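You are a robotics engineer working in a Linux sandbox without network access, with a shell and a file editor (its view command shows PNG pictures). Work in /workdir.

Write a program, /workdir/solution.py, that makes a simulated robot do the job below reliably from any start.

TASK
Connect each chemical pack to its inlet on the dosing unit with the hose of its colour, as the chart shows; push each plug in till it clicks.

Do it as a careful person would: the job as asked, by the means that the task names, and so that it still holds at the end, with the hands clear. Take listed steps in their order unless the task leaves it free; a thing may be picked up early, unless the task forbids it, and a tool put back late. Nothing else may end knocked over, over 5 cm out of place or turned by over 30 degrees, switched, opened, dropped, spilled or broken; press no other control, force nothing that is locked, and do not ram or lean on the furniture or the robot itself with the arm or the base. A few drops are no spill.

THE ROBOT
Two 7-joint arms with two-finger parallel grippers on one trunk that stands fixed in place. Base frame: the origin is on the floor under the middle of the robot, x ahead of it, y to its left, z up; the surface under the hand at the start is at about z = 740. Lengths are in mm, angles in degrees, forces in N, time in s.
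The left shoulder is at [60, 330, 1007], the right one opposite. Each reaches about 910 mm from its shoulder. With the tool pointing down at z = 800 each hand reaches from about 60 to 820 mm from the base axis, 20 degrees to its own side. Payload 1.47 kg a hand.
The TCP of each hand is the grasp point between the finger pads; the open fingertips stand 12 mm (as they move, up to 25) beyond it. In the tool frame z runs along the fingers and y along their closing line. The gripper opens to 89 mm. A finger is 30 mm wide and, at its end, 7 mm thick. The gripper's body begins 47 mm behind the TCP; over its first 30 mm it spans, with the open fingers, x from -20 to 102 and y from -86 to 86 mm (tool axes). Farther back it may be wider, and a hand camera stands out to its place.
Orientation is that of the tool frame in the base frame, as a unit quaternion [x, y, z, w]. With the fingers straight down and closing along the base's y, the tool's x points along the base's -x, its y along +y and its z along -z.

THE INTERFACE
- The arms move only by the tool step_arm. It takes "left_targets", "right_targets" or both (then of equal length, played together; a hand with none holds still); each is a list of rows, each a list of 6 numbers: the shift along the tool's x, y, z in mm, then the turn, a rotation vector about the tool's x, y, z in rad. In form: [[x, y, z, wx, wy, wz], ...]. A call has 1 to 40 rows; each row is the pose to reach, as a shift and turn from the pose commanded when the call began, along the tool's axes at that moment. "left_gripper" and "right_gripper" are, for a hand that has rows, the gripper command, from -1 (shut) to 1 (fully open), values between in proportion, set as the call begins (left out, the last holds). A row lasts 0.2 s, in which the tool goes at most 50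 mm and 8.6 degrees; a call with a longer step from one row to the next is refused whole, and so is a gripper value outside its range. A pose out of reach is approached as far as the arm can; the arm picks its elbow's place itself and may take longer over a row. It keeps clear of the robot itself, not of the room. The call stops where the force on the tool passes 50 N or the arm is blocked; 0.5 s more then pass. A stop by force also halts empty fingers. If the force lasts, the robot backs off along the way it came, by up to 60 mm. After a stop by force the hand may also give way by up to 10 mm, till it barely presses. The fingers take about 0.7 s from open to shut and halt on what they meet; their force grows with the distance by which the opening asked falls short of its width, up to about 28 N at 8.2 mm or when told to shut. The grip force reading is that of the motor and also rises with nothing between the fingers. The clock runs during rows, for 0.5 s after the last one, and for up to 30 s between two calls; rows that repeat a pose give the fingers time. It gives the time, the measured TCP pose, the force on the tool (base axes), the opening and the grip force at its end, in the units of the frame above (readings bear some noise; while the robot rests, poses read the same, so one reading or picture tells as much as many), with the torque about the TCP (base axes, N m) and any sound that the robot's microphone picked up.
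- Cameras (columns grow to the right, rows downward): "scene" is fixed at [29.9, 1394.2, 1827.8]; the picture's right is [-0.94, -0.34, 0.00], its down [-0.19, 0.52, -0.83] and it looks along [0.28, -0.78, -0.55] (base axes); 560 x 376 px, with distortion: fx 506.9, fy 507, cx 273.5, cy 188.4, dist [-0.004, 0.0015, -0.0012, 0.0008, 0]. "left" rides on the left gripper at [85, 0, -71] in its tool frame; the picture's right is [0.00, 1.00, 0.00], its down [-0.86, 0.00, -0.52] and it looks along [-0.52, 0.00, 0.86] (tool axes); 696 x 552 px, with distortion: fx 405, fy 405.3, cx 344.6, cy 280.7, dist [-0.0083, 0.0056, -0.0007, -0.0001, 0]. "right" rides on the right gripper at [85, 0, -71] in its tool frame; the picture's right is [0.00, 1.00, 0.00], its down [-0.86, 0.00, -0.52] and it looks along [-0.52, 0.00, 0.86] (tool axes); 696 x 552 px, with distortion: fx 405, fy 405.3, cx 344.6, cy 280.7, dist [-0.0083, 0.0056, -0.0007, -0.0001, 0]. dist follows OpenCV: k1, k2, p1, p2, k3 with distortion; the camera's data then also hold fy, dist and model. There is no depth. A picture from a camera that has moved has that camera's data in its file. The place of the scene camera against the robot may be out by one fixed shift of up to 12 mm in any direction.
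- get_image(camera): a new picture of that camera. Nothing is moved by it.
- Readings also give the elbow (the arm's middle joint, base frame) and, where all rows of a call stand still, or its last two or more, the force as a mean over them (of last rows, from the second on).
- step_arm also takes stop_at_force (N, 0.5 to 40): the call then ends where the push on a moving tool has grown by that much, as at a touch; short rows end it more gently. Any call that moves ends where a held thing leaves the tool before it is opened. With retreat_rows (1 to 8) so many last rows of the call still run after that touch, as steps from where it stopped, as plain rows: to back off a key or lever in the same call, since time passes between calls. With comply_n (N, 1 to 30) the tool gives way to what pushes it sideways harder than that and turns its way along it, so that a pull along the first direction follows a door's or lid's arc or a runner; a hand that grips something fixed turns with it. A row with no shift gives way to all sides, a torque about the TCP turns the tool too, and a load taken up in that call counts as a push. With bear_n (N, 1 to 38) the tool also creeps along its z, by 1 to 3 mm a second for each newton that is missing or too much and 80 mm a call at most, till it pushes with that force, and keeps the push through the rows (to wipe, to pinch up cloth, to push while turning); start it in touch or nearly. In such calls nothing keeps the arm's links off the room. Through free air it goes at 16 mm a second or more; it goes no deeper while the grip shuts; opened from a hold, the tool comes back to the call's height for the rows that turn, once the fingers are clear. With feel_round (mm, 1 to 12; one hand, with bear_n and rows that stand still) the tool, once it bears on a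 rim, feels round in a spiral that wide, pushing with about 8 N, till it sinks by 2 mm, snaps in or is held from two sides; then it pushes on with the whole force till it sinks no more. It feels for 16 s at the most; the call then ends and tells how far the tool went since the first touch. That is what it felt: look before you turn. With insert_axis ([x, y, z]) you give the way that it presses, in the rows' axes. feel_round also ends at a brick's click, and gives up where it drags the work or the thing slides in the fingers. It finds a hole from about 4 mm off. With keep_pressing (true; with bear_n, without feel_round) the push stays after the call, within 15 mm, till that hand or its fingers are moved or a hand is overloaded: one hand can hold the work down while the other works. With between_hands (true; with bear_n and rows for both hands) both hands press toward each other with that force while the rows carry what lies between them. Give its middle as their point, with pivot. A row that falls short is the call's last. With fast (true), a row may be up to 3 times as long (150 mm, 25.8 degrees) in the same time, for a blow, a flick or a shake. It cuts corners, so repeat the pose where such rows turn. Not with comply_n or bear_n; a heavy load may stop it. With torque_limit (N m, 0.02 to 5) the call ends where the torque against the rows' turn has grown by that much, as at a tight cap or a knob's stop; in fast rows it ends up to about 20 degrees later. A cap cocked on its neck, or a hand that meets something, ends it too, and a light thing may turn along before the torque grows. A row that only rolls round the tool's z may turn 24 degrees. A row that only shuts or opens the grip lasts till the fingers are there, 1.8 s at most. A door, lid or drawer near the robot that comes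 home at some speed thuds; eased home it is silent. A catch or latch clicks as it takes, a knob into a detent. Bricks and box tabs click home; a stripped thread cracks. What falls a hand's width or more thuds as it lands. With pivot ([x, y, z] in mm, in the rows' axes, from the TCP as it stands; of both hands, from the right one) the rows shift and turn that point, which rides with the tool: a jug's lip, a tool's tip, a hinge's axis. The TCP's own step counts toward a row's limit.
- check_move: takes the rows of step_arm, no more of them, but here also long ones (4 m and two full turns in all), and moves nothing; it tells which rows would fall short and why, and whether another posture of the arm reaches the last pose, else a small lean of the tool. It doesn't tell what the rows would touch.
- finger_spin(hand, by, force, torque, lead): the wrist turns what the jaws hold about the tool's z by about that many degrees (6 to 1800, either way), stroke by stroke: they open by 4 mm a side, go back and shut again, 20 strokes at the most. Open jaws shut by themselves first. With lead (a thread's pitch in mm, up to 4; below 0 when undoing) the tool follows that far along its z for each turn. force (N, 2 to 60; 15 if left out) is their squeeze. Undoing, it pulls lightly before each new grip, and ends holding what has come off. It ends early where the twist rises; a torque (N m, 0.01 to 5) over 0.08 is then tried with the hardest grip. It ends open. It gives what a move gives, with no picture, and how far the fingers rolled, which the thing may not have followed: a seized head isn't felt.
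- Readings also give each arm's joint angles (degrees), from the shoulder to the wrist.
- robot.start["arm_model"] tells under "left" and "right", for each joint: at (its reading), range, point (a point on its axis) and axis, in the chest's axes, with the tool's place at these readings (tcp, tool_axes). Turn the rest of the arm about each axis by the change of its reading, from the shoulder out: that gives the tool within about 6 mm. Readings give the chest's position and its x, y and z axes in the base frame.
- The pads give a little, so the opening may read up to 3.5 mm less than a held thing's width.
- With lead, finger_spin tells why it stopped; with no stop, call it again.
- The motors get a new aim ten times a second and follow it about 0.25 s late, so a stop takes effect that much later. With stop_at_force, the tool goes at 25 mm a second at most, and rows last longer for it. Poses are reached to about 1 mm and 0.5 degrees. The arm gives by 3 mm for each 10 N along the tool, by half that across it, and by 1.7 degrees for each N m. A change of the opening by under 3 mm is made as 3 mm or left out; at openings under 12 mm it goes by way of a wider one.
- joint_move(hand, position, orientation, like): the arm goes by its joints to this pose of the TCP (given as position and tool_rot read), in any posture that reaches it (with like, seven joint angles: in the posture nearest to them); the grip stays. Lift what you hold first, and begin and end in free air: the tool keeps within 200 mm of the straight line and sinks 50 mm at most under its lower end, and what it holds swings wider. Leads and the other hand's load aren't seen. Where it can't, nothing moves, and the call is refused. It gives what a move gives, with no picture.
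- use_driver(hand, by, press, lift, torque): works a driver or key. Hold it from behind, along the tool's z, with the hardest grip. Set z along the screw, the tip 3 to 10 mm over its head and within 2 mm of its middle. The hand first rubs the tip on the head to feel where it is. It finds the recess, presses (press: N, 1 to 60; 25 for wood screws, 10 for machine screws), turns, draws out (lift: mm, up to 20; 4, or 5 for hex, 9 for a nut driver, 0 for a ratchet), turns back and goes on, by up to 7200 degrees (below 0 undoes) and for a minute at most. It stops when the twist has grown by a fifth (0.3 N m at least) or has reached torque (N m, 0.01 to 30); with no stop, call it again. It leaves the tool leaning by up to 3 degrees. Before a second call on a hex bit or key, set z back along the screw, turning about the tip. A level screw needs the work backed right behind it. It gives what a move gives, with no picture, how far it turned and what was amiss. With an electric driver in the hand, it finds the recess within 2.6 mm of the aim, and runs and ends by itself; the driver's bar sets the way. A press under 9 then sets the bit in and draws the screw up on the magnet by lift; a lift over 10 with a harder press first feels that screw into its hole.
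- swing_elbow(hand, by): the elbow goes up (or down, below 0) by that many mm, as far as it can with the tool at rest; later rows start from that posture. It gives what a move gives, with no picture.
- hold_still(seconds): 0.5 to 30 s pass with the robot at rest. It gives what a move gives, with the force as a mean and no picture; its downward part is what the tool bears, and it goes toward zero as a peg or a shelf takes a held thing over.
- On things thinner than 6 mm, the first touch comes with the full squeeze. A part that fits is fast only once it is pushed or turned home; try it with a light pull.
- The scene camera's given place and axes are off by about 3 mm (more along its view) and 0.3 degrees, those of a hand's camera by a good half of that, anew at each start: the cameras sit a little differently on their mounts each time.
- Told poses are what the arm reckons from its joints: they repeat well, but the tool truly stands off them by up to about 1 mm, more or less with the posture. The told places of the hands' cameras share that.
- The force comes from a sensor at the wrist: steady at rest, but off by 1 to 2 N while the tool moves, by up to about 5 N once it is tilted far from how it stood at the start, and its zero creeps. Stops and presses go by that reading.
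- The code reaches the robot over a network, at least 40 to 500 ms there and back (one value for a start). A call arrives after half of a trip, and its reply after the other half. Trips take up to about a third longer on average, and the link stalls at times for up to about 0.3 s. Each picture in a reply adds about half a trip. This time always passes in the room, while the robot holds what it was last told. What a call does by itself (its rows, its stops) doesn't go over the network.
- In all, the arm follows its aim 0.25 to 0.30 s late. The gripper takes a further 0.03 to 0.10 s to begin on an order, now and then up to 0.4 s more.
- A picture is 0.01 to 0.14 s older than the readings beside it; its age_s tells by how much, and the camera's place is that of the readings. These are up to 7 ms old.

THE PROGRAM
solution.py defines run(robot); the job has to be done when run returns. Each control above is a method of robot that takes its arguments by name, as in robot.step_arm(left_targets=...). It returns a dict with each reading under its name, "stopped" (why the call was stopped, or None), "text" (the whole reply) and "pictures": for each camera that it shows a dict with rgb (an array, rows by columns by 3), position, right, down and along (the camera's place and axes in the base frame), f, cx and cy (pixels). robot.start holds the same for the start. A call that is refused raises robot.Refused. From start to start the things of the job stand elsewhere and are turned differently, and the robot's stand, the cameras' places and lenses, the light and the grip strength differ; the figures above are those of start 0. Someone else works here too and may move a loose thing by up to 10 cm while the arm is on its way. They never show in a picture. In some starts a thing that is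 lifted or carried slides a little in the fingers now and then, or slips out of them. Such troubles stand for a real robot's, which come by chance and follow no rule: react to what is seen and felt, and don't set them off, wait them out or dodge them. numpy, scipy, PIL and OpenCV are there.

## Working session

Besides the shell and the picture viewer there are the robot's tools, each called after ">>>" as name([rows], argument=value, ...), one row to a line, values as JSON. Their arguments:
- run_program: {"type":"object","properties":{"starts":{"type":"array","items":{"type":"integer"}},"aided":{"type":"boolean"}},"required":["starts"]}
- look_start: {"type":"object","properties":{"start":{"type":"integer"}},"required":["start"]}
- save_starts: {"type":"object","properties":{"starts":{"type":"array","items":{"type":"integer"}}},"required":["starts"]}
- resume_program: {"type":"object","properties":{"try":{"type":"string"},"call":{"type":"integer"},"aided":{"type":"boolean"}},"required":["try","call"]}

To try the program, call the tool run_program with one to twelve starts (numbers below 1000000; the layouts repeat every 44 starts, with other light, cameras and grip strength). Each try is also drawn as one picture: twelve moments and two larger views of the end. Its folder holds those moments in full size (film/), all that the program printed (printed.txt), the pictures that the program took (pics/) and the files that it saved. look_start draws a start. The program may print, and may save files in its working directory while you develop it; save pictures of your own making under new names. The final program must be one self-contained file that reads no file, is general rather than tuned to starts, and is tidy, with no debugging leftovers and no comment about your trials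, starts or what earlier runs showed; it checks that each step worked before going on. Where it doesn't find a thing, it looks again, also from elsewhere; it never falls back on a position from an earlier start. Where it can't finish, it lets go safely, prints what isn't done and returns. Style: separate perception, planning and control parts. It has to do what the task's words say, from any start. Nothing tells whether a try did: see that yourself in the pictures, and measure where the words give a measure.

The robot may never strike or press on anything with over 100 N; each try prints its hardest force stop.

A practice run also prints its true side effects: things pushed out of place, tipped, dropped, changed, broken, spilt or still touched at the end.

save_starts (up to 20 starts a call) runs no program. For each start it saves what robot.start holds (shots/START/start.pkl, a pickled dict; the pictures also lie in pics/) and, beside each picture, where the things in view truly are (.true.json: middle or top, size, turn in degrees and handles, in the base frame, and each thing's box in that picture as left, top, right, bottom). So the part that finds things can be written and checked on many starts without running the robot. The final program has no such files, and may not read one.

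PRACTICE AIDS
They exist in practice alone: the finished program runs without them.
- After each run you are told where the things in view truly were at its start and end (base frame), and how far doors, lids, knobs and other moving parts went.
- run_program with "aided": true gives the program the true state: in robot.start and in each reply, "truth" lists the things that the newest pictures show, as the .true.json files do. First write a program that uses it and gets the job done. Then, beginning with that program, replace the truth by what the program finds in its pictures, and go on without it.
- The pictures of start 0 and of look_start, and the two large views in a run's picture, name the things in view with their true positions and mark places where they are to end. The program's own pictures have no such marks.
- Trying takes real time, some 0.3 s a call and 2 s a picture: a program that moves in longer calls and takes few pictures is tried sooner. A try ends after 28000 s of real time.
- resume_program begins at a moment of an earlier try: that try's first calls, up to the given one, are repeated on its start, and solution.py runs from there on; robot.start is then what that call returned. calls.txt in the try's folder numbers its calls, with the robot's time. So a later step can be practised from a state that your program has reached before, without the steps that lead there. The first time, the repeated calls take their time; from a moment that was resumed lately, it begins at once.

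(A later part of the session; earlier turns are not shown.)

```bash
cd /workdir; wc -l src/*.py dev/debug.py; ls runs
```

```text
  127 src/a_common.py
  528 src/b_perception.py
  425 src/c_planning.py
  137 src/d_control.py
  478 src/e_job.py
  102 dev/debug.py
 1797 total
003_start5
004_start3
005_start3
006_start3
007_start3
008_start0
008_start1
008_start15
008_start2
008_start20
008_start21
008_start26
008_start28
008_start5
008_start6
008_start7
008_start9
009_start6
009_start9
```

```bash
cd /workdir; cat src/a_common.py src/e_job.py
```

```text
"""Connect each chemical pack to its inlet on the dosing unit with the hose of its colour.

Parts: facts and geometry, perception, planning, control, and the job that ties them together.
Lengths are in mm, angles in degrees and forces in N.
"""
import itertools
from contextlib import suppress
from dataclasses import dataclass
from functools import cached_property, lru_cache

import cv2
import numpy as np
from scipy import ndimage
from scipy.optimize import least_squares, linear_sum_assignment
from scipy.spatial.transform import Rotation

# ======================================================================================
# Facts and geometry
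# ======================================================================================

HANDS = {"left": 1.0, "right": -1.0}            # the side of the robot that each arm is on
UP = np.array([0.0, 0.0, 1.0])
FINGERS_DOWN = np.diag([-1.0, 1.0, -1.0])
TABLE = 740.0
TABLE_DEPTH, TABLE_HALF_WIDTH = 280.0, 640.0     # from the middle of the station's front

# Hue and saturation of the hoses, their plugs and the discs on the packs.
COLOURS = {"red": (0.0, 0.56), "yellow": (49.0, 0.60), "green": (139.0, 0.42), "blue": (221.0, 0.52)}

# A plug, along its axis from the middle of its eight-sided barrel.
BARREL_R, BARREL_HALF, TAPER, TAPER_R = 9.0, 14.0, 5.0, 6.5
SPIGOT, COLLAR, COLLAR_R, HOSE_R, HOSE_LENGTH = 14.0, 8.0, 4.6, 3.2, 540.0
TIP = np.array([BARREL_HALF + SPIGOT, 0.0, 0.0])
PLUGS_APART = HOSE_LENGTH + 2 * (BARREL_HALF + COLLAR)

# The station: the discs round the sockets, and what stands out from its front.
PACK_DISC_R, INLET_DISC_R, HOLE_R = 16.0, 14.0, 4.3
PACK_HALF_WIDTH, STATION_HEIGHT, STATION_DEPTH, CHART_BEHIND = 62.0, 192.0, 175.0, 135.0
RAIL_OUT, RAIL_HEIGHT, PUMP_OUT, PUMP_R, PUMP_HEIGHT = 13.0, 14.0, 15.0, 23.0, 123.0

# The gripper, in the tool frame.
FULL_OPENING, PAD_HALF, PAD_THICK, FINGER_END = 89.0, 15.0, 7.0, 25.5


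class Trouble(Exception):
    """A step did not work; the hand is to be made safe and the step planned anew."""


class Moved(Exception):
    """A plug is not where it was seen; the step is to be planned anew."""


def unit(v):
    v = np.asarray(v, float)
    return v / np.linalg.norm(v, axis=-1, keepdims=True)


def turn(axis, degrees):
    return Rotation.from_rotvec(np.radians(degrees) * np.asarray(axis, float)).as_matrix()


def heading(v):
    return float(np.degrees(np.arctan2(v[1], v[0])))


def pitch_of(v):
    return float(np.degrees(np.arctan2(v[2], np.hypot(v[0], v[1]))))


def axis_frame(yaw, pitch=0.0, roll=0.0):
    """A frame whose x has this heading and rises by pitch; roll turns it about that x."""
    return turn(UP, yaw) @ turn([0, 1, 0], -pitch) @ turn([1, 0, 0], roll)


def level(pose):
    """The same axis, without roll."""
    along = pose.R[:, 0]
    return Pose(pose.p, axis_frame(heading(along), pitch_of(along)))


def tool_axes(yaw, tilt, roll=0.0):
    """Fingers down, then tilted towards the heading, with the camera trailing."""
    return axis_frame(yaw, 0.0, roll) @ axis_frame(0.0, tilt) @ FINGERS_DOWN


def tool_angles(axes):
    """The yaw, tilt and roll that give these tool axes."""
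    yaw, roll, pitch = Rotation.from_matrix(axes @ FINGERS_DOWN).as_euler("ZXY", degrees=True)
    return np.array([yaw, -pitch, roll])


@dataclass
class Pose:
    p: np.ndarray
    R: np.ndarray

    def apply(self, points):
        return np.asarray(points, float) @ self.R.T + self.p

    def local(self, points):
        return (np.asarray(points, float) - self.p) @ self.R

    def __matmul__(self, other):
        return Pose(self.apply(other.p), self.R @ other.R)

    def inverse(self):
        return Pose(-self.p @ self.R, self.R.T)

    def shifted(self, by):
        return Pose(self.p + np.asarray(by, float), self.R)

    def slid(self, by):
        """Shifted along its own axes."""
        return Pose(self.apply(by), self.R)

    def turned(self, yaw, pitch=0.0, roll=0.0):
        """Turned about its own axes."""
        return Pose(self.p, self.R @ axis_frame(yaw, pitch, roll))

    def gap(self, other):
        """Distance and angle to another pose."""
        angle = Rotation.from_matrix(self.R.T @ other.R).magnitude()
        return float(np.linalg.norm(other.p - self.p)), float(np.degrees(angle))

    def towards(self, other, share):
        spin = Rotation.from_matrix(self.R.T @ other.R).as_rotvec()
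        return Pose(self.p + share * (other.p - self.p), self.R @ Rotation.from_rotvec(share * spin).as_matrix())


# ======================================================================================
# The job
# ======================================================================================

MOST_STEPS = 40
SNAG = 12.0         # the pull at which a carried hose is taken to be caught on something


@dataclass
class Hold:
    """A plug in a hand: its socket, its pose in the tool frame, and where it was picked up."""
    hand: str
    socket: Socket
    held: Pose
    origin: Pose
    free: np.ndarray = None     # the force reading just before its tip touched

    def tool(self, plug_pose):
        return plug_pose @ self.held.inverse()

    def before(self, back, drop=0.0):
        """The tool pose that has the tip so far before the socket's mouth and below it."""
        return self.tool(self.socket.pose.slid([-back, 0.0, -drop] - TIP))


def between_pads(held):
    """A plug's pose in the tool frame, as the flat pads have to hold it."""
    along = unit(held.R[:, 0] * [1, 0, 1])
    return Pose(held.p * [1, 0, 1], np.column_stack([along, [0, 1, 0], np.cross(along, [0, 1, 0])]))


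def aloft(plug_pose):
    """A plug's pose at carrying height."""
    return Pose(np.r_[plug_pose.p[:2], TABLE + CARRY_HEIGHT], plug_pose.R)


class Job:
    def __init__(self, robot):
        self.arms = Arms(robot)
        self.postures = {hand: self.arms.joints(hand) for hand in HANDS}
        self.station = self.planner = self.scene = None
        self.holds = {}

    # ----------------------------------------------------------------------- moving about

    def routes(self, goals, starts=None, openings=None):
        widths = {hand: round(max(self.arms.opening(hand), (openings or {}).get(hand, 0.0))) for hand in goals}
        return routes(starts or self.arms.aims, goals, self.station, widths)

    def move(self, goals, opening=None, **options):
        """Take hands through the air to their goals."""
        openings = {} if opening is None else dict.fromkeys(goals, opening)
        self.arms.travel(self.routes(goals, openings=openings), openings, **options)

    def take_turn(self, hand, goal, opening=None):
        """Bring one hand to a pose, with the other out of its way."""
        idle = next(other for other in HANDS if other != hand)
        if idle not in self.holds and HANDS[hand] * (goal.p - self.arms.pose(idle).p)[1] < 400.0:
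            self.rise(idle)
            if self.arms.pose(idle).gap(parking(idle))[0] > 20.0:
                self.move({idle: parking(idle)})
        self.move({hand: goal}, opening)

    def rise(self, *hands):
        """Go up over everything on the table."""
        goals = {hand: Pose(np.r_[tool.p[:2], TABLE + 290.0], tool.R)
                 for hand, tool in self.arms.aims.items() if hand in hands and tool.p[2] < TABLE + 260.0}
        if self.station:
            goals = {hand: self.station.backed_off(goal, FULL_OPENING, 30.0) for hand, goal in goals.items()}
        if goals:
            self.arms.play(self.routes(goals))

    def unwind(self, hand):
        """Bring an arm back into the posture that it began in."""
        self.rise(hand)
        home = Pose(np.array([350.0, 230.0 * HANDS[hand], 1120.0]), tool_axes(0.0, 0.0))
        self.arms.repose(hand, home, self.postures[hand])

    # ----------------------------------------------------------------------- the survey

    def find_packs(self):
        """Find the packs' sockets, and on the way how each hand's camera sits."""
        pictures = {hand: [self.arms.now["pictures"][hand]] for hand in HANDS}
        tools = {hand: self.arms.pose(hand) for hand in HANDS}
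        views = [(330, 150, 1000, 24), (340, 290, 980, 24), (300, 220, 1060, 15), (330, 370, 1000, 28), (380, 130, 1040, 12)]
        for count, (x, y, z, tilt) in enumerate(views, 1):
            self.move({hand: Pose(np.array([x, side * y, z], float), tool_axes(side * max(y - 250, 0) / 4, tilt))
                       for hand, side in HANDS.items()}, FULL_OPENING)
            for hand in HANDS:
                pictures[hand].append(self.arms.picture(hand))
            if count < 2:
                continue
            for hand in HANDS:
                self.arms.camera_errors[hand] = camera_error([Shot(p) for p in pictures[hand]], tools[hand])
            packs = locate_packs([Shot(p, self.arms.camera_errors[hand]) for hand in HANDS for p in pictures[hand][1:]])
            if len(packs) == len(COLOURS) and (all(self.arms.camera_errors.values()) or count == len(views)):
                return packs
        raise Trouble("the packs were not all found")

    def survey(self):
        """Find all sockets, and from the chart the inlet of each colour."""
        packs = self.find_packs()
        frame = station_frame(packs.values())
        self.station = Station(frame, [Socket(colour, "pack", Pose(p, frame.R)) for colour, p in packs.items()])
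        out = np.abs(frame.local(list(packs.values()))[:, 1]).mean()
        shots = []
        for side_step in (30.0, -80.0):
            self.move({hand: self.station.pose(110.0, side * (out + side_step), 105.0, 30.0, side * 10.0) for hand, side in HANDS.items()})
            shots += [self.arms.look(hand) for hand in HANDS]
        for colour, point in packs.items():
            near = [shot for shot in shots if abs(frame.local(shot.camera.p)[1] - frame.local(point)[1]) < 200.0]
            found = locate_socket(near, Pose(point, frame.R), PACK_DISC_R)
            packs[colour] = point if found is None else found
        frame = station_frame(packs.values())
        self.station = Station(frame, [Socket(colour, "pack", Pose(p, frame.R)) for colour, p in packs.items()])
        shots = []
        for attempt, (back, side, height) in enumerate(((115.0, 50.0, 100.0), (150.0, 30.0, 115.0), (90.0, 70.0, 95.0))):
            for sign in (1.0, -1.0):
                self.take_turn("left", self.station.pose(back, sign * side, height, 32.0))
                shots.append(self.arms.look("left"))
            self.rise("left")
            self.take_turn("left", self.station.pose(120.0 - 20.0 * attempt, 15.0 * attempt, 380.0 - 15.0 * attempt, 52.0))
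            chart = chart_numbers(self.arms.look("left"), frame)
            inlets = [Pose(p, frame.R) for p in locate_inlets(shots, frame, packs)]
            match = read_chart(chart, [inlet_number(shots, inlet) for inlet in inlets])
            if match:
                self.station.sockets += [Socket(colour, "inlet", inlets[index]) for colour, index in match.items()]
                self.planner = Planner(self.station)
                return
        raise Trouble("the chart could not be matched to the inlets")

    # ----------------------------------------------------------------------- looking at the table

    def loose_plugs(self, shot, middle, reach=400.0):
        """The plugs that a picture shows on the table round a point."""
        seats = [s for s in self.station.sockets if s.state != "empty"]

        def seated(plug):
            return any(np.linalg.norm(shot.project(s.seat.p) - shot.project(plug.pose.p)) * shot.pixel_size(s.seat.p) < 16.0
                       for s in seats if s.colour == plug.colour)

        colours = [colour for colour in COLOURS if self.station.free_sockets(colour)]
        plugs = find_plugs(shot, *table_span(self.station.frame, middle, reach, reach), colours)
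        return [plug for plug in plugs if self.station.back(plug.pose.p) < TABLE_DEPTH - 2.0 and not seated(plug)]

    def look_over(self, again):
        """See the whole table from above; each time that it is asked again, from elsewhere."""
        back, side = ((130.0, 230.0), (150.0, 340.0), (100.0, 160.0))[again % 3]
        self.rise(*HANDS)
        for hand in HANDS:
            if np.abs(self.arms.joints(hand) - self.postures[hand])[[0, 2]].max() > 45.0:
                self.unwind(hand)
        self.move({hand: self.station.pose(back, sign * side, 330.0, -15.0, sign * 8.0) for hand, sign in HANDS.items()}, FULL_OPENING)
        shots, plugs = [self.arms.look(hand) for hand in HANDS], []
        for plug in distinct([plug for shot in shots for plug in self.loose_plugs(shot, shot.camera.p)]):
            if sum(p.colour == plug.colour for p in plugs) < len(self.station.free_sockets(plug.colour)):
                plugs.append(plug)
        return Scene(plugs, shots)

    def look_down(self, grasp, height, aside):
        """A picture from over what a grasp is to take, and so far aside from the station."""
        over = Pose(grasp.thing.p + height * UP, tool_axes(tool_angles(grasp.tool.R)[0], -12.0)).slid([-25.0, 0.0, 0.0])
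        self.take_turn(grasp.hand, self.station.backed_off(over.shifted(-aside * self.station.frame.R[:, 0]), 30, 15.0), grasp.opening)
        shot = self.arms.look(grasp.hand)
        return Scene(self.loose_plugs(shot, grasp.thing.p, 140.0), [shot])

    def inspect_plug(self, grasp):
        """Look at a plug from close by, in two views; return the grasp that suits it as it lies now."""
        hand, end, colour = grasp.hand, grasp.end, grasp.end.socket.colour
        options = plugging_grasps if grasp.kind == "plug" else shifting_grasps
        for height, aside in ((125.0, 30.0), (150.0, 55.0)):
            scene = self.look_down(grasp, height, aside)
            plug = min((p for p in scene.plugs if p.colour == colour), key=lambda p: p.pose.gap(grasp.thing)[0], default=None)
            if plug is None:
                continue
            if plug.pose.gap(grasp.thing)[0] > 25.0 or plug.pose.R[:, 0] @ grasp.thing.R[:, 0] < 0.75:
                raise Moved()
            end.plug = plug
            grasp = self.planner.best(g for g in options(self.station, scene, end) if g.hand == hand) or grasp
            self.move({hand: grasp.hover})
            scene.shots.append(self.arms.look(hand))
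            fitted = lying_plug(scene.shots, plug)
            if fitted.quality > 0.5:
                plug.pose = fitted.pose
                grasp = self.planner.best(g for g in options(self.station, scene, end) if g.hand == hand)
                if grasp is None:
                    raise Trouble(f"the {colour} plug is hemmed in")
                return grasp
        raise Trouble(f"the {colour} plug was not made out")

    def inspect_hose(self, grasp):
        """Look at a hose from close by; return the grasp that suits it as it lies now."""
        colour, along = grasp.end.socket.colour, grasp.thing.R[:, 0]
        scene = self.look_down(grasp, 110.0, 0.0)
        stretches = hose_stretches(scene.shots[0], *table_span(self.station.frame, grasp.thing.p, 70.0, 70.0), colour)
        stretches = [(leading(s, along), grasp.beyond - grasp.thing.local(s.p)[0]) for s in stretches if s.gap(grasp.thing)[0] < 40.0]
        found = self.planner.best(g for g in dragging_grasps(self.station, scene, grasp.end, stretches) if g.hand == grasp.hand)
        if found is None:
            raise Trouble(f"the {colour} hose cannot be pinched there")
        return found

    # ----------------------------------------------------------------------- taking hold and letting go

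    def take(self, grasp):
        """Come down round a plug or a hose and shut the fingers on it."""
        hand = grasp.hand
        self.move({hand: grasp.hover}, grasp.opening)
        short = self.arms.descend(hand, grasp.tool)
        if short > 2.5:
            raise Trouble("the fingers came down on something")
        if short > 0.0:
            self.arms.nudge(hand, 0.7 * UP)
        self.arms.grip(hand, 0.0)
        if not self.arms.holds(hand, grasp.width):
            raise Trouble(f"the fingers shut to {self.arms.opening(hand):.1f} mm, not on {grasp.width:.0f}")

    def let_go(self, hand):
        self.arms.grip(hand, 28.0)
        self.arms.play({hand: [self.arms.aims[hand].slid([0.0, 0.0, -HOVER])]}, step=12.0)
        self.holds.pop(hand, None)

    def lay_down(self, hand):
        """Set whatever a hand holds on the table under it, and draw back."""
        tool = self.arms.aims[hand]
        if self.arms.asked[hand] == 0.0 and self.arms.opening(hand) > 3.0 and lowest_point(tool, 18) > 4.0:
            self.arms.descend(hand, tool.shifted((2.0 - lowest_point(tool, 18)) * UP))
        if self.arms.asked[hand] == 0.0 or lowest_point(self.arms.aims[hand], 18) < 50.0:
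            self.let_go(hand)

    def relocate(self, grasp):
        """Move an end of a hose to where its plug can be taken for plugging."""
        grasp = self.inspect_hose(grasp) if grasp.kind == "drag" else self.inspect_plug(grasp)
        hand, end = grasp.hand, grasp.end
        places = free_places(self.station, self.scene, end.socket, end.rest)
        place = next((p for p in places if grasp.strain_to(p) < 15.0 and self.station.clearance(grasp.tool_for(p), 24) > 5.0), None)
        if place is None:
            raise Trouble(f"there is no room to lay the {end.socket.colour} plug down")
        self.take(grasp)
        down = grasp.tool_for(place)
        up, over = self.arms.aims[hand].slid([0.0, 0.0, -28.0]), down.shifted(max(28.0, 0.5 * grasp.beyond) * UP)
        raised = Pose(np.r_[up.towards(over, min(grasp.beyond / 900.0, 0.4)).p[:2], max(over.p[2], up.p[2])], up.R)
        self.arms.travel({hand: [up, raised] + self.routes({hand: over}, {hand: raised})[hand]}, stop_at_force=SNAG)
        self.arms.descend(hand, down)
        self.let_go(hand)

    # ----------------------------------------------------------------------- connecting a hose

    def pick_up(self, grasp):
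        grasp = self.inspect_plug(grasp)
        self.take(grasp)
        held = between_pads(self.arms.pose(grasp.hand).inverse() @ grasp.thing)
        self.holds[grasp.hand] = Hold(grasp.hand, grasp.end.socket, held, grasp.thing)

    def carry(self, goals):
        """Lift the held plugs, with a little slack in their hose, and take them over these poses."""
        ups = {hand: hold.tool(aloft((self.arms.aims[hand] @ hold.held).slid([-10.0, 0.0, 0.0]))) for hand, hold in self.holds.items()}
        paths = self.routes({hand: hold.tool(aloft(goals[hand])) for hand, hold in self.holds.items()}, ups)
        self.arms.travel({hand: [ups[hand]] + path for hand, path in paths.items()}, stop_at_force=SNAG)

    def check_holds(self):
        for hold in self.holds.values():
            if hold.socket.state == "empty" and not self.arms.holds(hold.hand, 2 * BARREL_R):
                raise Trouble(f"the {hold.socket.colour} plug slipped from the {hold.hand} hand")

    def sight(self, hold):
        """From in front of a socket, see how the plug sits in the fingers and where the hole is."""
        hand, socket = hold.hand, hold.socket
        for back, drop, search in ((60.0, 10.0, 9.0), (80.0, 14.0, 16.0), (48.0, 15.0, 16.0)):
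            self.move({hand: hold.before(back, drop)}, stop_at_force=SNAG)
            self.check_holds()
            shot, tool = self.arms.look(hand), self.arms.pose(hand)
            plug, hole = held_plug(shot, socket.colour, tool @ hold.held), find_socket(shot, socket.pose, socket.radius, search)
            if plug is not None and hole is not None:
                socket.pose, hold.held = Pose(hole, socket.pose.R), between_pads(tool.inverse() @ plug)
                if self.station.clearance(hold.before(-SPIGOT), 18) < -4.0 or tool_angles(hold.before(0.0).R)[1] > 45.0:
                    raise Trouble(f"the {socket.colour} plug has slid too far in the fingers")
                return
        raise Trouble(f"the {socket.colour} plug and its {socket.kind} were not made out together")

    def depth(self, hold):
        """How far the tip of a held plug is in its socket."""
        return float(hold.socket.pose.local((self.arms.pose(hold.hand) @ hold.held).apply(TIP))[0])

    def push(self, hold, depth, most):
        """Push a held plug so deep into its socket, with at most this force; return whether it got there or clicked."""
        if self.arms.push(hold.hand, hold.before(-depth), hold.socket.pose.R[:, 0], hold.held.apply(TIP), hold.free, most):
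            hold.socket.state = "clicked"
        return hold.socket.state == "clicked" or self.depth(hold) > depth - 0.5

    def withdraw(self, hold):
        """Draw a held plug out of its socket and back from it."""
        hold.socket.state = "empty"
        self.arms.travel({hold.hand: [self.arms.aims[hold.hand].shifted(-(self.depth(hold) + 45.0) * hold.socket.pose.R[:, 0])]},
                         step=4.0, stop_at_force=25.0)

    def enter(self, hold):
        """Put the tip of a held plug so far into its socket that it stays there."""
        hand, socket = hold.hand, hold.socket
        for attempt in range(3):
            if attempt:
                self.withdraw(hold)
                self.sight(hold)
            self.arms.travel({hand: [hold.before(15.0), hold.before(3.0)]}, stop_at_force=SNAG)
            self.check_holds()
            hold.free = self.arms.force(hand)
            self.arms.play({hand: [hold.before(-7.0)]}, step=1.5, stop_at_force=6.0)
            if not self.push(hold, 7.0, 14.0):
                self.arms.unload(hand, hold.free)
                self.arms.feel_round(hand, socket.pose.R[:, 0])
                if not self.push(hold, 7.0, 16.0):
                    continue
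            if socket.state == "empty":
                socket.state = "entered"
            return
        raise Trouble(f"the {socket.colour} plug did not go into its {socket.kind}")

    def press_home(self, hold):
        """Push a plug that has entered its socket till it clicks, and let go of it."""
        if hold.socket.state != "clicked" and self.arms.holds(hold.hand, 2 * BARREL_R):
            others = Station(self.station.frame, [s if s is not hold.socket else Socket(s.colour, s.kind, s.pose) for s in self.station.sockets])
            self.push(hold, SPIGOT + min(others.clearance(hold.before(-SPIGOT), 18), 3.0), 30.0)
        self.arms.unload(hold.hand, hold.free)
        self.let_go(hold.hand)

    def connect(self):
        """Carry the held plugs to their sockets, enter them all, and only then push them home."""
        holds = list(self.holds.values())
        self.carry({hold.hand: hold.socket.pose.slid([-70.0, 0.0, 0.0] - TIP) for hold in holds})
        self.move({hold.hand: hold.before(60.0, 10.0) for hold in holds}, stop_at_force=SNAG)
        for step in (self.sight, self.enter, self.press_home):
            for hold in holds:
                step(hold)

    def bring_back(self):
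        """Take the held plugs away from the sockets, to where their hose lies quietly on the table."""
        for hold in self.holds.values():
            if self.depth(hold) > -44.0 and self.arms.pose(hold.hand).gap(hold.before(0.0))[0] < 50.0:
                self.withdraw(hold)
        goals = {hand: hold.origin for hand, hold in self.holds.items()}
        if all((self.arms.pose(hand) @ hold.held).gap(hold.origin)[0] < 10.0 for hand, hold in self.holds.items()):
            return
        if len(goals) == 1:
            (hand, hold), = self.holds.items()
            goals[hand] = next(free_places(self.station, self.scene, hold.socket, laid_out(self.station, hold.socket)), hold.origin)
        for hold in self.holds.values():
            hold.held = plugging_tool(hold.origin).inverse() @ hold.origin
        self.carry(goals)

    # ----------------------------------------------------------------------- checking

    def check_socket(self, socket):
        """The plug in a socket, as seen from close by; or None."""
        hand = self.station.hand_for(socket)
        for aside in (0.0, 25.0):
            view = self.station.backed_off(plugging_tool(socket.seat).shifted([0.0, aside, 70.0]), 28, 15.0)
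            self.take_turn(hand, view, 28.0)
            shot = self.arms.look(hand)
            plug = max((fit_plug([shot], socket.colour, socket.seat.slid([-out, 0.0, 0.0]), IN_THE_SOCKET) for out in (0.0, 5.0)),
                       key=lambda p: p.quality)
            if plug.quality > 0.4:
                return plug
        return None

    def press_again(self, socket):
        """Take a fresh hold of a plug that is in its socket but has not clicked, and push."""
        hand, plug = self.station.hand_for(socket), self.check_socket(socket)
        if plug is None:
            socket.state = "empty"
            return
        out = -socket.seat.local(plug.pose.p)[0]
        tool = plugging_tool(socket.seat.slid([-out - 2.0, 0.0, 0.0]))
        self.move({hand: tool.slid([0.0, 0.0, -HOVER])})
        if self.arms.descend(hand, tool) > 2.5:
            raise Trouble("the fingers came down on something")
        free = self.arms.force(hand)
        self.arms.grip(hand, 0.0)
        self.holds[hand] = Hold(hand, socket, tool.inverse() @ socket.seat.slid([-out, 0.0, 0.0]), socket.seat, free)
        self.press_home(self.holds[hand])
        if out < 1.2:
            socket.state = "clicked"

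    def check_all(self):
        """Look along the station and note every plug that is not home."""
        for hand, side in HANDS.items():
            own = [s for s in self.station.sockets if side * self.station.y(s) > 0]
            for kind in ("pack", "inlet"):
                group = [s for s in own if s.kind == kind]
                middle = np.mean([self.station.y(s) for s in group])
                self.take_turn(hand, self.station.pose(75.0, middle, 165.0, 8.0, side * 8.0), FULL_OPENING)
                shot = self.arms.look(hand)
                for socket in group:
                    plug = fit_plug([shot], socket.colour, socket.seat, IN_THE_SOCKET)
                    if plug.quality < 0.4 or socket.seat.local(plug.pose.p)[0] < -3.0:
                        socket.state = "entered"
            self.rise(hand)

    # ----------------------------------------------------------------------- the whole job

    def next_step(self, again):
        """Do one step towards the end; False if none was found."""
        for socket in self.station.sockets:
            if socket.state == "entered" and socket.presses < 3:
                socket.presses += 1
                self.press_again(socket)
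                return True
        self.scene = self.look_over(again)
        grasps = self.planner.next_grasps(self.scene)
        if grasps and grasps[0].kind != "plug":
            self.planner.setbacks += grasps
            self.relocate(grasps[0])
        elif grasps:
            for grasp in grasps:
                try:
                    self.pick_up(grasp)
                except Trouble:
                    self.planner.setbacks.append(grasp)
                    raise
            self.connect()
        return bool(grasps)

    def make_safe(self):
        """Lay down what the hands hold, and take them clear of everything."""
        for hand, hold in list(self.holds.items()):
            if hold.socket.state == "clicked" or not self.arms.holds(hand, 2 * BARREL_R):
                with suppress(Trouble):
                    self.let_go(hand)
        with suppress(Trouble):
            self.rise(*(hand for hand in HANDS if self.holds and hand not in self.holds))
            if self.holds:
                self.bring_back()
        for hand in HANDS:
            with suppress(Trouble):
                self.lay_down(hand)
        self.holds.clear()
        with suppress(Trouble):
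            self.rise(*HANDS)

    def done(self):
        return self.planner is not None and all(socket.state == "clicked" for socket in self.station.sockets)

    def work(self):
        self.survey()
        idle = 0
        for _ in range(MOST_STEPS):
            try:
                if self.done():
                    self.check_all()
                    if self.done():
                        return
                idle = 0 if self.next_step(idle) else idle + 1
                if idle > 3:
                    return
            except Moved:
                self.make_safe()
            except Trouble as trouble:
                print("Trying anew:", trouble)
                self.make_safe()
                if "fell short" in str(trouble):
                    for hand in HANDS:
                        with suppress(Trouble):
                            self.unwind(hand)


def run(robot):
    job = Job(robot)
    try:
        job.work()
    except Trouble as trouble:
        print("Stopped:", trouble)
    job.make_safe()
    if job.done():
        print("All four hoses are connected; all eight plugs clicked.")
    elif job.planner is None:
        print("Not done: no hose is connected.")
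    else:
        print("Not done:", ", ".join(f"the {s.colour} hose at its {s.kind}" for s in job.station.sockets if s.state != "clicked"))
```

```bash
cd /workdir; cat src/c_planning.py
```

```text
# ======================================================================================
# Planning
# ======================================================================================

PLUGGING_TILT = 26.0        # keeps the gripper's body off the station while the barrel is pushed home
FINGER_SETBACK = 2.0        # of the fingers' front corners behind the barrel's front
HOVER = 60.0                # from where a grasp is approached
CARRY_HEIGHT = 88.0         # of a carried plug over the table
HANDS_APART = 380.0         # how far apart two plugs have to lie to be taken by both hands


@dataclass(eq=False)
class Socket:
    """The pose has its origin in the mouth and its x leading in."""
    colour: str
    kind: str
    pose: Pose
    state: str = "empty"        # then "entered" and "clicked"
    presses: int = 0            # how often its plug was taken anew to be pushed home

    @property
    def radius(self):
        return PACK_DISC_R if self.kind == "pack" else INLET_DISC_R

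    @property
    def seat(self):
        """The pose of a plug that is home."""
        return self.pose.slid([-BARREL_HALF, 0.0, 0.0])


@dataclass
class Station:
    frame: Pose
    sockets: list

    def y(self, thing):
        """How far to the left of the station's middle a socket or a plug is."""
        return float(self.frame.local(thing.pose.p)[1])

    def back(self, point):
        """How far in front of the station a point is."""
        return float(-self.frame.local(point)[0])

    def free_sockets(self, colour):
        """Left to right."""
        return sorted((s for s in self.sockets if s.colour == colour and s.state == "empty"), key=self.y, reverse=True)

    def mate(self, socket):
        return next(s for s in self.sockets if s.colour == socket.colour and s is not socket)

    def hand_for(self, socket):
        """The left end of a hose is plugged by the left hand, and the right end by the right."""
        return "left" if self.y(socket) > self.y(self.mate(socket)) else "right"

    def pose(self, back, side, height, tilt, yaw=0.0):
        """A tool pose so far in front of the station, to its left and over the table."""
        return self.frame @ Pose(np.array([-back, side, height], float), tool_axes(yaw, tilt))

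    def off_loop(self, colour, points):
        """How far points lie, seen from above, from where a hose will run once it is connected."""
        a, b = (self.y(s) for s in self.sockets if s.colour == colour)
        radius = abs(a - b) / 2
        legs = 2 * BARREL_HALF + COLLAR + (HOSE_LENGTH - np.pi * radius) / 2
        local = self.frame.local(points)
        return np.abs(np.hypot(np.maximum(-local[..., 0] - legs, 0.0), local[..., 1] - (a + b) / 2) - radius)

    def boxes(self):
        """What the gripper has to keep off, as lower and upper corners in the station's frame."""
        ys = [self.y(s) for s in self.sockets]
        boxes = [([0, min(ys) - PACK_HALF_WIDTH, 0], [STATION_DEPTH, max(ys) + PACK_HALF_WIDTH, STATION_HEIGHT]),
                 ([CHART_BEHIND - 20, min(ys), 0], [STATION_DEPTH, max(ys), 600])]
        for socket, y in zip(self.sockets, ys):
            if socket.kind == "pack":
                boxes.append(([-RAIL_OUT, y - PACK_HALF_WIDTH, 0], [0, y + PACK_HALF_WIDTH, RAIL_HEIGHT]))
            else:
                boxes.append(([-PUMP_OUT, y - PUMP_R, PUMP_HEIGHT - PUMP_R], [0, y + PUMP_R, PUMP_HEIGHT + PUMP_R]))
            if socket.state != "empty":
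                z = self.frame.local(socket.pose.p)[2]
                boxes.append(([-2 * BARREL_HALF - COLLAR - 6, y - BARREL_R, z - BARREL_R], [0, y + BARREL_R, z + BARREL_R]))
        return np.array(boxes, float)

    def clearance(self, tool, opening):
        return box_distance(self.frame.local(tool.apply(gripper_points(opening))), self.boxes())

    def backed_off(self, tool, opening, margin):
        """The tool pose, drawn away from the station till it is clear by the margin."""
        while (lack := margin - self.clearance(tool, opening)) > 0:
            tool = tool.shifted(-self.frame.R[:, 0] * max(lack, 2.0))
        return tool


def box_distance(points, boxes):
    """The least distance of points from boxes; below 0 inside."""
    beyond = np.maximum(boxes[:, None, 0] - points, points - boxes[:, None, 1])
    return float((np.linalg.norm(np.maximum(beyond, 0), axis=-1) + np.minimum(beyond.max(-1), 0)).min())


@lru_cache
def gripper_points(opening):
    """Points along the outer edges of the gripper, its camera and the wrist, in the tool frame."""
    pad, knuckle = opening / 2 + PAD_THICK, 51.0 + 0.46 * opening
    edges = [[(x * PAD_HALF, pad, FINGER_END), (x * PAD_HALF, pad + 6, 17), (x * PAD_HALF, pad + 7, -5),
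              (x * PAD_HALF, knuckle - 5, -30), (x * PAD_HALF, knuckle, -42), (x * 20, knuckle - 3, -55),
              (x * 30, 53, -80), (x * 30, 53, -150), (x * 32, 32, -180), (x * 32, 32, -300)] for x in (1, -1)]
    edges += [[(-20, 0, -47), (-20, 50, -47)], [(-56, 0, -78), (-56, 28, -78), (-56, 28, -120), (-45, 0, -180), (-45, 0, -300)],
              [(30, 25, -47), (96, 14, -62), (108, 14, -87), (45, 0, -180), (45, 0, -300)], [(0, 45, -180), (0, 45, -300)]]
    points = np.vstack([np.linspace(a, b, 2 + int(np.linalg.norm(np.subtract(a, b)) / 10))
                        for edge in edges for a, b in zip(edge, edge[1:])])
    return np.vstack([points, points * [1, -1, 1]])


def lowest_point(tool, opening):
    return float(tool.apply(gripper_points(opening))[:, 2].min() - TABLE)


# --------------------------------------------------------------------------- reach and routes

def wrist_yaw(hand, yaw):
    """The yaw as the wrist of this hand winds it: from -60 to 300 towards the hand's own side."""
    side = HANDS[hand]
    return side * ((side * yaw + 60.0) % 360.0 - 60.0)


def strain(hand, *tools):
    """How awkward it is for an arm to go through tool poses: 0 where it is easy, infinite out of its range."""
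    side = HANDS[hand]
    yaws = np.array([side * wrist_yaw(hand, tool_angles(tool.R)[0]) for tool in tools])
    across = np.array([-side * tool.p[1] for tool in tools])
    if yaws.min() < -35.0 or yaws.max() > 250.0 or across.max() > 260.0:
        return np.inf
    return float(np.sum(np.maximum(-yaws, 0) / 5 + np.maximum(yaws - 150, 0) / 20 + np.maximum(across, 0) / 100))


def routes(starts, goals, station, openings):
    """For each hand, waypoints that wind the wrist the way it can go and keep off the station.

    The hands arrive together, and they turn early, so that a hose between them bends away from the station.
    """
    angles = {hand: np.array([tool_angles(starts[hand].R), tool_angles(goals[hand].R)]) for hand in goals}
    for hand in goals:
        angles[hand][:, 0] = wrist_yaw(hand, angles[hand][:, 0])
    length = max(max(starts[hand].gap(goal)[0], 5.0 * np.ptp(angles[hand], axis=0).max()) for hand, goal in goals.items())
    shares = np.linspace(0.0, 1.0, 2 + int(length / 36.0))[1:-1]
    paths = {}
    for hand, goal in goals.items():
        start, opening, (first, last) = starts[hand], openings[hand], angles[hand]
        path = [Pose(start.p + s * (goal.p - start.p), tool_axes(*(first + s * (1.6 - 0.6 * s) * (last - first)))) for s in shares]
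        if station is not None:
            margins = np.minimum(station.clearance(start, opening) + 0.2 * shares * length,
                                 station.clearance(goal, opening) + 0.2 * (1 - shares) * length)
            path = [station.backed_off(pose, opening, min(margin, 20.0) - 0.5) for pose, margin in zip(path, margins)]
        paths[hand] = path + [goal]
    return paths


def parking(hand):
    return Pose(np.array([330.0, 420.0 * HANDS[hand], 1100.0]), tool_axes(40.0 * HANDS[hand], 0.0))


# --------------------------------------------------------------------------- grasps

@dataclass
class End:
    """A loose end of a hose: its socket, its plug if that is in sight, and about where the plug ought to lie."""
    socket: Socket
    plug: Plug
    rest: Pose


@dataclass
class Grasp:
    """A way to take hold: "plug" is fit to push the plug home, "shift" only to move it, "drag" takes its hose.

    thing is what comes between the fingers, with its x towards the tip; the plug's middle lies so far beyond it.
    """
    kind: str
    hand: str
    end: End
    thing: Pose
    tool: Pose
    opening: float
    cost: float
    beyond: float = 0.0

    @property
    def width(self):
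        return 2 * (HOSE_R if self.kind == "drag" else BARREL_R)

    @property
    def hover(self):
        return self.tool.shifted(HOVER * UP) if self.kind == "plug" else self.tool.slid([0.0, 0.0, -HOVER])

    def tool_for(self, place):
        """The tool pose, rolled upright, that lays the plug down at a place."""
        held = level(self.thing).inverse() @ self.tool
        roll = tool_angles(held.R)[2] * np.sign(held.R[0, 0])
        tool = place.slid([-self.beyond, 0.0, 0.0]).turned(0.0, 0.0, roll) @ held
        return tool.shifted(max(0.8 - lowest_point(tool, 24), 0.8) * UP)

    def strain_to(self, place):
        """How awkward it is to take the plug to a place; infinite if the wrist would wind the long way round."""
        tools = self.tool, self.tool_for(place)
        first, last = (wrist_yaw(self.hand, tool_angles(tool.R)[0]) for tool in tools)
        return strain(self.hand, *tools) if abs(last - first) < 180.0 else np.inf


def plugging_tool(plug_pose):
    """The tool pose that holds a barrel deep between the pads and leaves its front free."""
    axes = tool_axes(0.0, PLUGGING_TILT)
    front, rear = axes @ [-PAD_HALF, 0.0, FINGER_END], axes @ [PAD_HALF, 0.0, FINGER_END]
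    return level(plug_pose) @ Pose(np.array([BARREL_HALF - FINGER_SETBACK - front[0], 0.0, 1.0 - BARREL_R - rear[2]]), axes)


def pinching_tool(thing, opening, roll, floor):
    """Fingers square across a thing, reaching as far past its axis as stays over the floor; and how far that is."""
    tool = thing @ Pose(np.zeros(3), tool_axes(0.0, 0.0, roll))
    tool = tool.slid([0.0, 0.0, 7.0 - FINGER_END])
    short = max(floor - lowest_point(tool, opening), 0.0) / -tool.R[2, 2]
    return tool.slid([0.0, 0.0, -short]), 7.0 - short


def finger_clutter(scene, tool, opening, colour, width):
    """Whether a hose lies where the fingers come down and shut, and whether one runs over what they are to take."""
    xs, ys = np.arange(-PAD_HALF, PAD_HALF + 1, 2.0), np.arange(width / 2 + 1.5, opening / 2 + PAD_THICK + 1.0, 1.5)
    soles = grid(xs, np.r_[ys, -ys], [FINGER_END]).reshape(-1, 3)
    beside, points = np.abs(soles[:, 1]) > width / 2 + 5.0, tool.apply(soles)
    others = [name for name in COLOURS if name != colour]
    low = points[:, 2] < TABLE + 2 * HOSE_R
    points[:, 2] = TABLE + HOSE_R
    lying = (shows(scene.shots, points, others) | shows(scene.shots, points, [colour]) & beside) & low
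    between = tool.apply(grid(xs, np.arange(-width / 2, width / 2, 2.0), [FINGER_END]).reshape(-1, 3))
    between[:, 2] = TABLE + width
    return lying.sum() > 2, shows(scene.shots, between, others).sum() > 4


def is_clear(station, scene, tool, opening, own=None):
    """Whether the gripper is off the station and off the other loose plugs."""
    points = tool.apply(gripper_points(opening))
    plug_box = np.array([[[-BARREL_HALF - 2, -BARREL_R, -BARREL_R], [TIP[0], BARREL_R, BARREL_R]]])
    return station.clearance(tool, opening) > 2.0 and all(
        box_distance(plug.pose.local(points), plug_box) > 1.5 for plug in scene.plugs if plug is not own)


def plugging_grasps(station, scene, end):
    """The grasp that is fit to push an end's plug home, if there is room for it."""
    hand, opening, tool = station.hand_for(end.socket), 2 * BARREL_R + 6.0, plugging_tool(end.plug.pose)
    sunk = max(0.7 - lowest_point(tool, opening), 0.0)
    tool = tool.shifted(sunk * UP)
    grasp = Grasp("plug", hand, end, end.plug.pose, tool, opening, strain(hand, tool))
    fits = (sunk < 2.0 and is_clear(station, scene, tool, opening, end.plug) and station.clearance(grasp.hover, opening) > 2.0
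            and not any(finger_clutter(scene, tool, opening, end.plug.colour, grasp.width)))
    return [grasp] if fits else []


def shifting_grasps(station, scene, end):
    """The ways to pinch a plug's barrel, leaning away from what is near it."""
    grasps, opening, thing = [], 2 * BARREL_R + 5.0, level(end.plug.pose)
    for flip, roll, floor in itertools.product((0.0, 180.0), (0, 10, -10, 18, -18, 25, -25, 31, -31), (0.6, 2 * HOSE_R + 0.8)):
        tool, depth = pinching_tool(thing.turned(flip), opening, roll, floor)
        if depth > -1.0 and is_clear(station, scene, tool, opening, end.plug):
            lying, over = finger_clutter(scene, tool, opening, end.plug.colour, 2 * BARREL_R)
            cost = (7.0 - depth) / 3.0 + abs(roll) / 20.0 + flip / 90.0 + 40.0 * lying + 25.0 * over
            grasps += [Grasp("shift", hand, end, thing, tool, opening, cost) for hand in HANDS]
    for grasp in grasps:
        grasp.cost += grasp.strain_to(end.rest)
    return grasps


def dragging_grasps(station, scene, end, stretches):
    """The ways to pinch a hose; the stretches lead towards the end, each with the length from it to the plug's middle."""
    grasps, opening = [], 2 * HOSE_R + 12.0
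    for stretch, beyond in sorted(stretches, key=lambda s: s[1]):
        if beyond < 45.0 or station.back(stretch.p) > TABLE_DEPTH + 8.0 or len(grasps) > 40:
            continue
        for flip, roll in itertools.product((0.0, 180.0), (0, 7, -7)):
            tool, _ = pinching_tool(stretch.turned(flip), opening, roll, 0.4)
            if is_clear(station, scene, tool, opening) and not any(finger_clutter(scene, tool, opening, end.socket.colour, 2 * HOSE_R)):
                cost = 12.0 + beyond / 30.0 + abs(roll) / 4.0
                grasps += [Grasp("drag", hand, end, stretch, tool, opening, cost, beyond) for hand in HANDS]
    for grasp in grasps:
        grasp.cost += grasp.strain_to(end.rest)
    return grasps


def leading(stretch, direction):
    """The stretch, turned about if it leads against the direction."""
    return stretch if stretch.R[:, 0] @ direction > 0 else stretch.turned(180.0)


# --------------------------------------------------------------------------- where plugs are laid

def laid_out(station, socket, mate_plug=None):
    """Where a plug lies when its hose runs along the table from its other end."""
    side = HANDS[station.hand_for(socket)]
    y = station.y(mate_plug) + side * 0.93 * PLUGS_APART if mate_plug else station.y(station.mate(socket)) + side * 0.78 * PLUGS_APART
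    y = np.clip(y, 90.0 - TABLE_HALF_WIDTH, TABLE_HALF_WIDTH - 90.0)
    return station.frame @ Pose(np.array([-130.0, y, BARREL_R]), axis_frame(side * 85.0))


def loose_ends(station, scene, colour):
    """The ends of a hose that are not plugged yet, left to right."""
    sockets = station.free_sockets(colour)
    plugs = sorted((p for p in scene.plugs if p.colour == colour), key=station.y, reverse=True)
    if len(plugs) < len(sockets):
        plugs = plugs + [None, None] if not plugs or plugs[0].pose.R[1, 0] > 0 else [None] + plugs
    ends = []
    for socket, plug in zip(sockets, plugs):
        mate = next((p for p in plugs if p is not None and p is not plug), None)
        if plug is None or mate is not None and abs(station.y(plug) - station.y(mate)) < HANDS_APART:
            rest = laid_out(station, socket, mate)
        else:
            hand = station.hand_for(socket)
            yaw = HANDS[hand] * np.clip(HANDS[hand] * wrist_yaw(hand, heading(plug.pose.R[:, 0])), 15.0, 120.0)
            rest = Pose(np.r_[plug.pose.p[:2], TABLE + BARREL_R], axis_frame(yaw))
        ends.append(End(socket, plug, rest))
    return ends


def free_places(station, scene, socket, near):
    """Places round a pose, the best first, where a plug can lie so that it can be taken for plugging."""
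    hand, yaw = station.hand_for(socket), heading(near.R[:, 0])
    ys = station.frame.local(near.p)[1] + np.arange(-120.0, 121.0, 8.0)
    places = grid(np.arange(55.0 - TABLE_DEPTH, -70.0, 8.0), ys[np.abs(ys) < TABLE_HALF_WIDTH - 60.0], [BARREL_R])
    places = station.frame.apply(places.reshape(-1, 3))
    if station.mate(socket).state != "empty":
        places = places[np.linalg.norm(places - station.mate(socket).pose.p, axis=1) < 0.85 * PLUGS_APART]
    others = [name for name in COLOURS if name != socket.colour]
    to_come = [station.off_loop(name, places) for name in others if station.free_sockets(name)]
    costs = np.linalg.norm(places - near.p, axis=1) / 20.0 + np.clip(50.0 - np.min(to_come + [[99.0] * len(places)], axis=0), 0, 20) / 4.0
    room = grid(np.arange(-34.0, 39.0, 4.0), np.arange(-32.0, 33.0, 4.0), [HOSE_R - BARREL_R]).reshape(-1, 3)
    weights = 1 / 6 + 2.0 * (np.abs(room[:, :2]) < 25.0).all(1)
    options = []
    for change in (0.0, -15.0, 15.0, -30.0):
        axes = axis_frame(yaw + HANDS[hand] * change)
        taken = shows(scene.shots, places[:, None] + room @ axes.T, others)
        options += [(cost, Pose(place, axes)) for cost, place in zip(costs + abs(change) / 20.0 + taken @ weights, places)]
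    for _, place in sorted(options, key=lambda option: option[0]):
        tool = plugging_tool(place)
        if strain(hand, tool) < 3.0 and station.clearance(tool, 2 * BARREL_R + 6.0) > 14.0:
            yield place


# --------------------------------------------------------------------------- what to do next

def hindrance(station, first, later, on_top):
    """How much it hinders that the hose of the first ends is connected before that of the later ones.

    The first one's loop sweeps over what lies farther out and throws off what lies on it; and
    the later one's plugs hook round that loop if they are carried across its legs.
    """
    backs = [np.mean([station.back((end.plug.pose if end.plug else end.rest).p) for end in ends]) for ends in (first, later)]
    cost = max(backs[1] - backs[0], 0.0) / 15.0 + 10.0 * (later[0].socket.colour in on_top)
    legs = [station.y(first[0].socket), station.y(station.mate(first[0].socket))]
    for end in (end for end in later if end.plug):
        there, mate = station.y(end.socket), station.y(station.mate(end.socket))
        side = np.sign(there - mate)
        detours = [abs(leg - there) + abs(leg - mate) for leg in legs if side * there < side * leg < side * station.y(end.plug)]
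        cost += max([0.0] + [detour - 0.85 * PLUGS_APART for detour in detours]) / 25.0
    return cost + 30.0 * (len(later) < len(first))


class Planner:
    """Chooses the grasps of the next step, and learns from those that went wrong."""

    def __init__(self, station):
        self.station = station
        self.setbacks = []

    def price(self, grasp):
        like = [g for g in self.setbacks if g.kind == grasp.kind and np.linalg.norm(g.thing.p - grasp.thing.p) < 25.0]
        return grasp.cost + sum(10.0 + 4.0 * (g.tool.gap(grasp.tool)[1] < 5.0) for g in like)

    def best(self, grasps):
        return min((grasp for grasp in grasps if np.isfinite(grasp.cost)), key=self.price, default=None)

    def hoses_in_order(self, scene):
        """The loose ends of each hose, the hoses in the order that hinders least."""
        hoses = [ends for colour in COLOURS if (ends := loose_ends(self.station, scene, colour))]
        costs = {}
        for i, ends in enumerate(hoses):
            plugs = [end.plug for end in ends if end.plug]
            on_top = hoses_on_top(scene.shots, self.station.frame, *plugs) if len(plugs) == 2 else set()
            costs.update({(i, j): hindrance(self.station, ends, later, on_top) for j, later in enumerate(hoses)})
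        order = min(itertools.permutations(range(len(hoses))), key=lambda o: sum(costs[pair] for pair in itertools.combinations(o, 2)))
        return [hoses[i] for i in order]

    def stretches_to(self, scene, end):
        """The bare stretches of an end's hose, as dragging_grasps takes them."""
        station, colour = self.station, end.socket.colour
        stretches = [s for shot in scene.shots
                     for s in hose_stretches(shot, *table_span(station.frame, shot.camera.p, half_width=300.0), colour)]
        if end.plug:
            return [(leading(s, end.plug.pose.p - s.p), s.gap(end.plug.pose)[0]) for s in stretches]
        mate = station.mate(end.socket)
        known = [mate.seat] if mate.state != "empty" else [p.pose for p in scene.plugs if p.colour == colour]
        side = HANDS[station.hand_for(end.socket)]
        origin = min(known or stretches, key=lambda pose: side * pose.p[1], default=None)
        return [(leading(s, s.p - origin.p), max(PLUGS_APART - s.gap(origin)[0], 60.0)) for s in stretches]

    def moving_grasp(self, scene, end):
        """The best grasp to move an end to a better place: by its plug if that is easy, else by its hose."""
        grasp = self.best(shifting_grasps(self.station, scene, end)) if end.plug else None
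        if grasp is None or self.price(grasp) > 12.0:
            grasp = self.best(([grasp] if grasp else []) + dragging_grasps(self.station, scene, end, self.stretches_to(scene, end)))
        return grasp

    def next_grasps(self, scene):
        """One grasp that moves an end that lies badly, or else the grasps that connect a hose; none if there are none."""
        station, steps = self.station, []
        hoses = self.hoses_in_order(scene)
        for rank, ends in enumerate(hoses):
            ready = []
            for end in ends:
                grasp = self.best(plugging_grasps(station, scene, end)) if end.plug else None
                fit = grasp is not None and self.price(grasp) < 10.0 and end.rest.gap(end.plug.pose)[0] < 30.0
                ready += [grasp] * fit
                if not fit or rank > 0 and station.off_loop(hoses[0][0].socket.colour, end.plug.pose.p) < 30.0:
                    moving = self.moving_grasp(scene, end)
                    steps += [(self.price(moving) + 2.0 * rank - (10.0 if fit else 35.0), [moving])] if moving else []
                steps += [(self.price(grasp) + 70.0, [grasp])] if grasp else []
            if len(ready) == len(ends):
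                steps.append((5.0 + 12.0 * rank, ready))
        return min(steps, key=lambda step: step[0], default=(0.0, []))[1]
```

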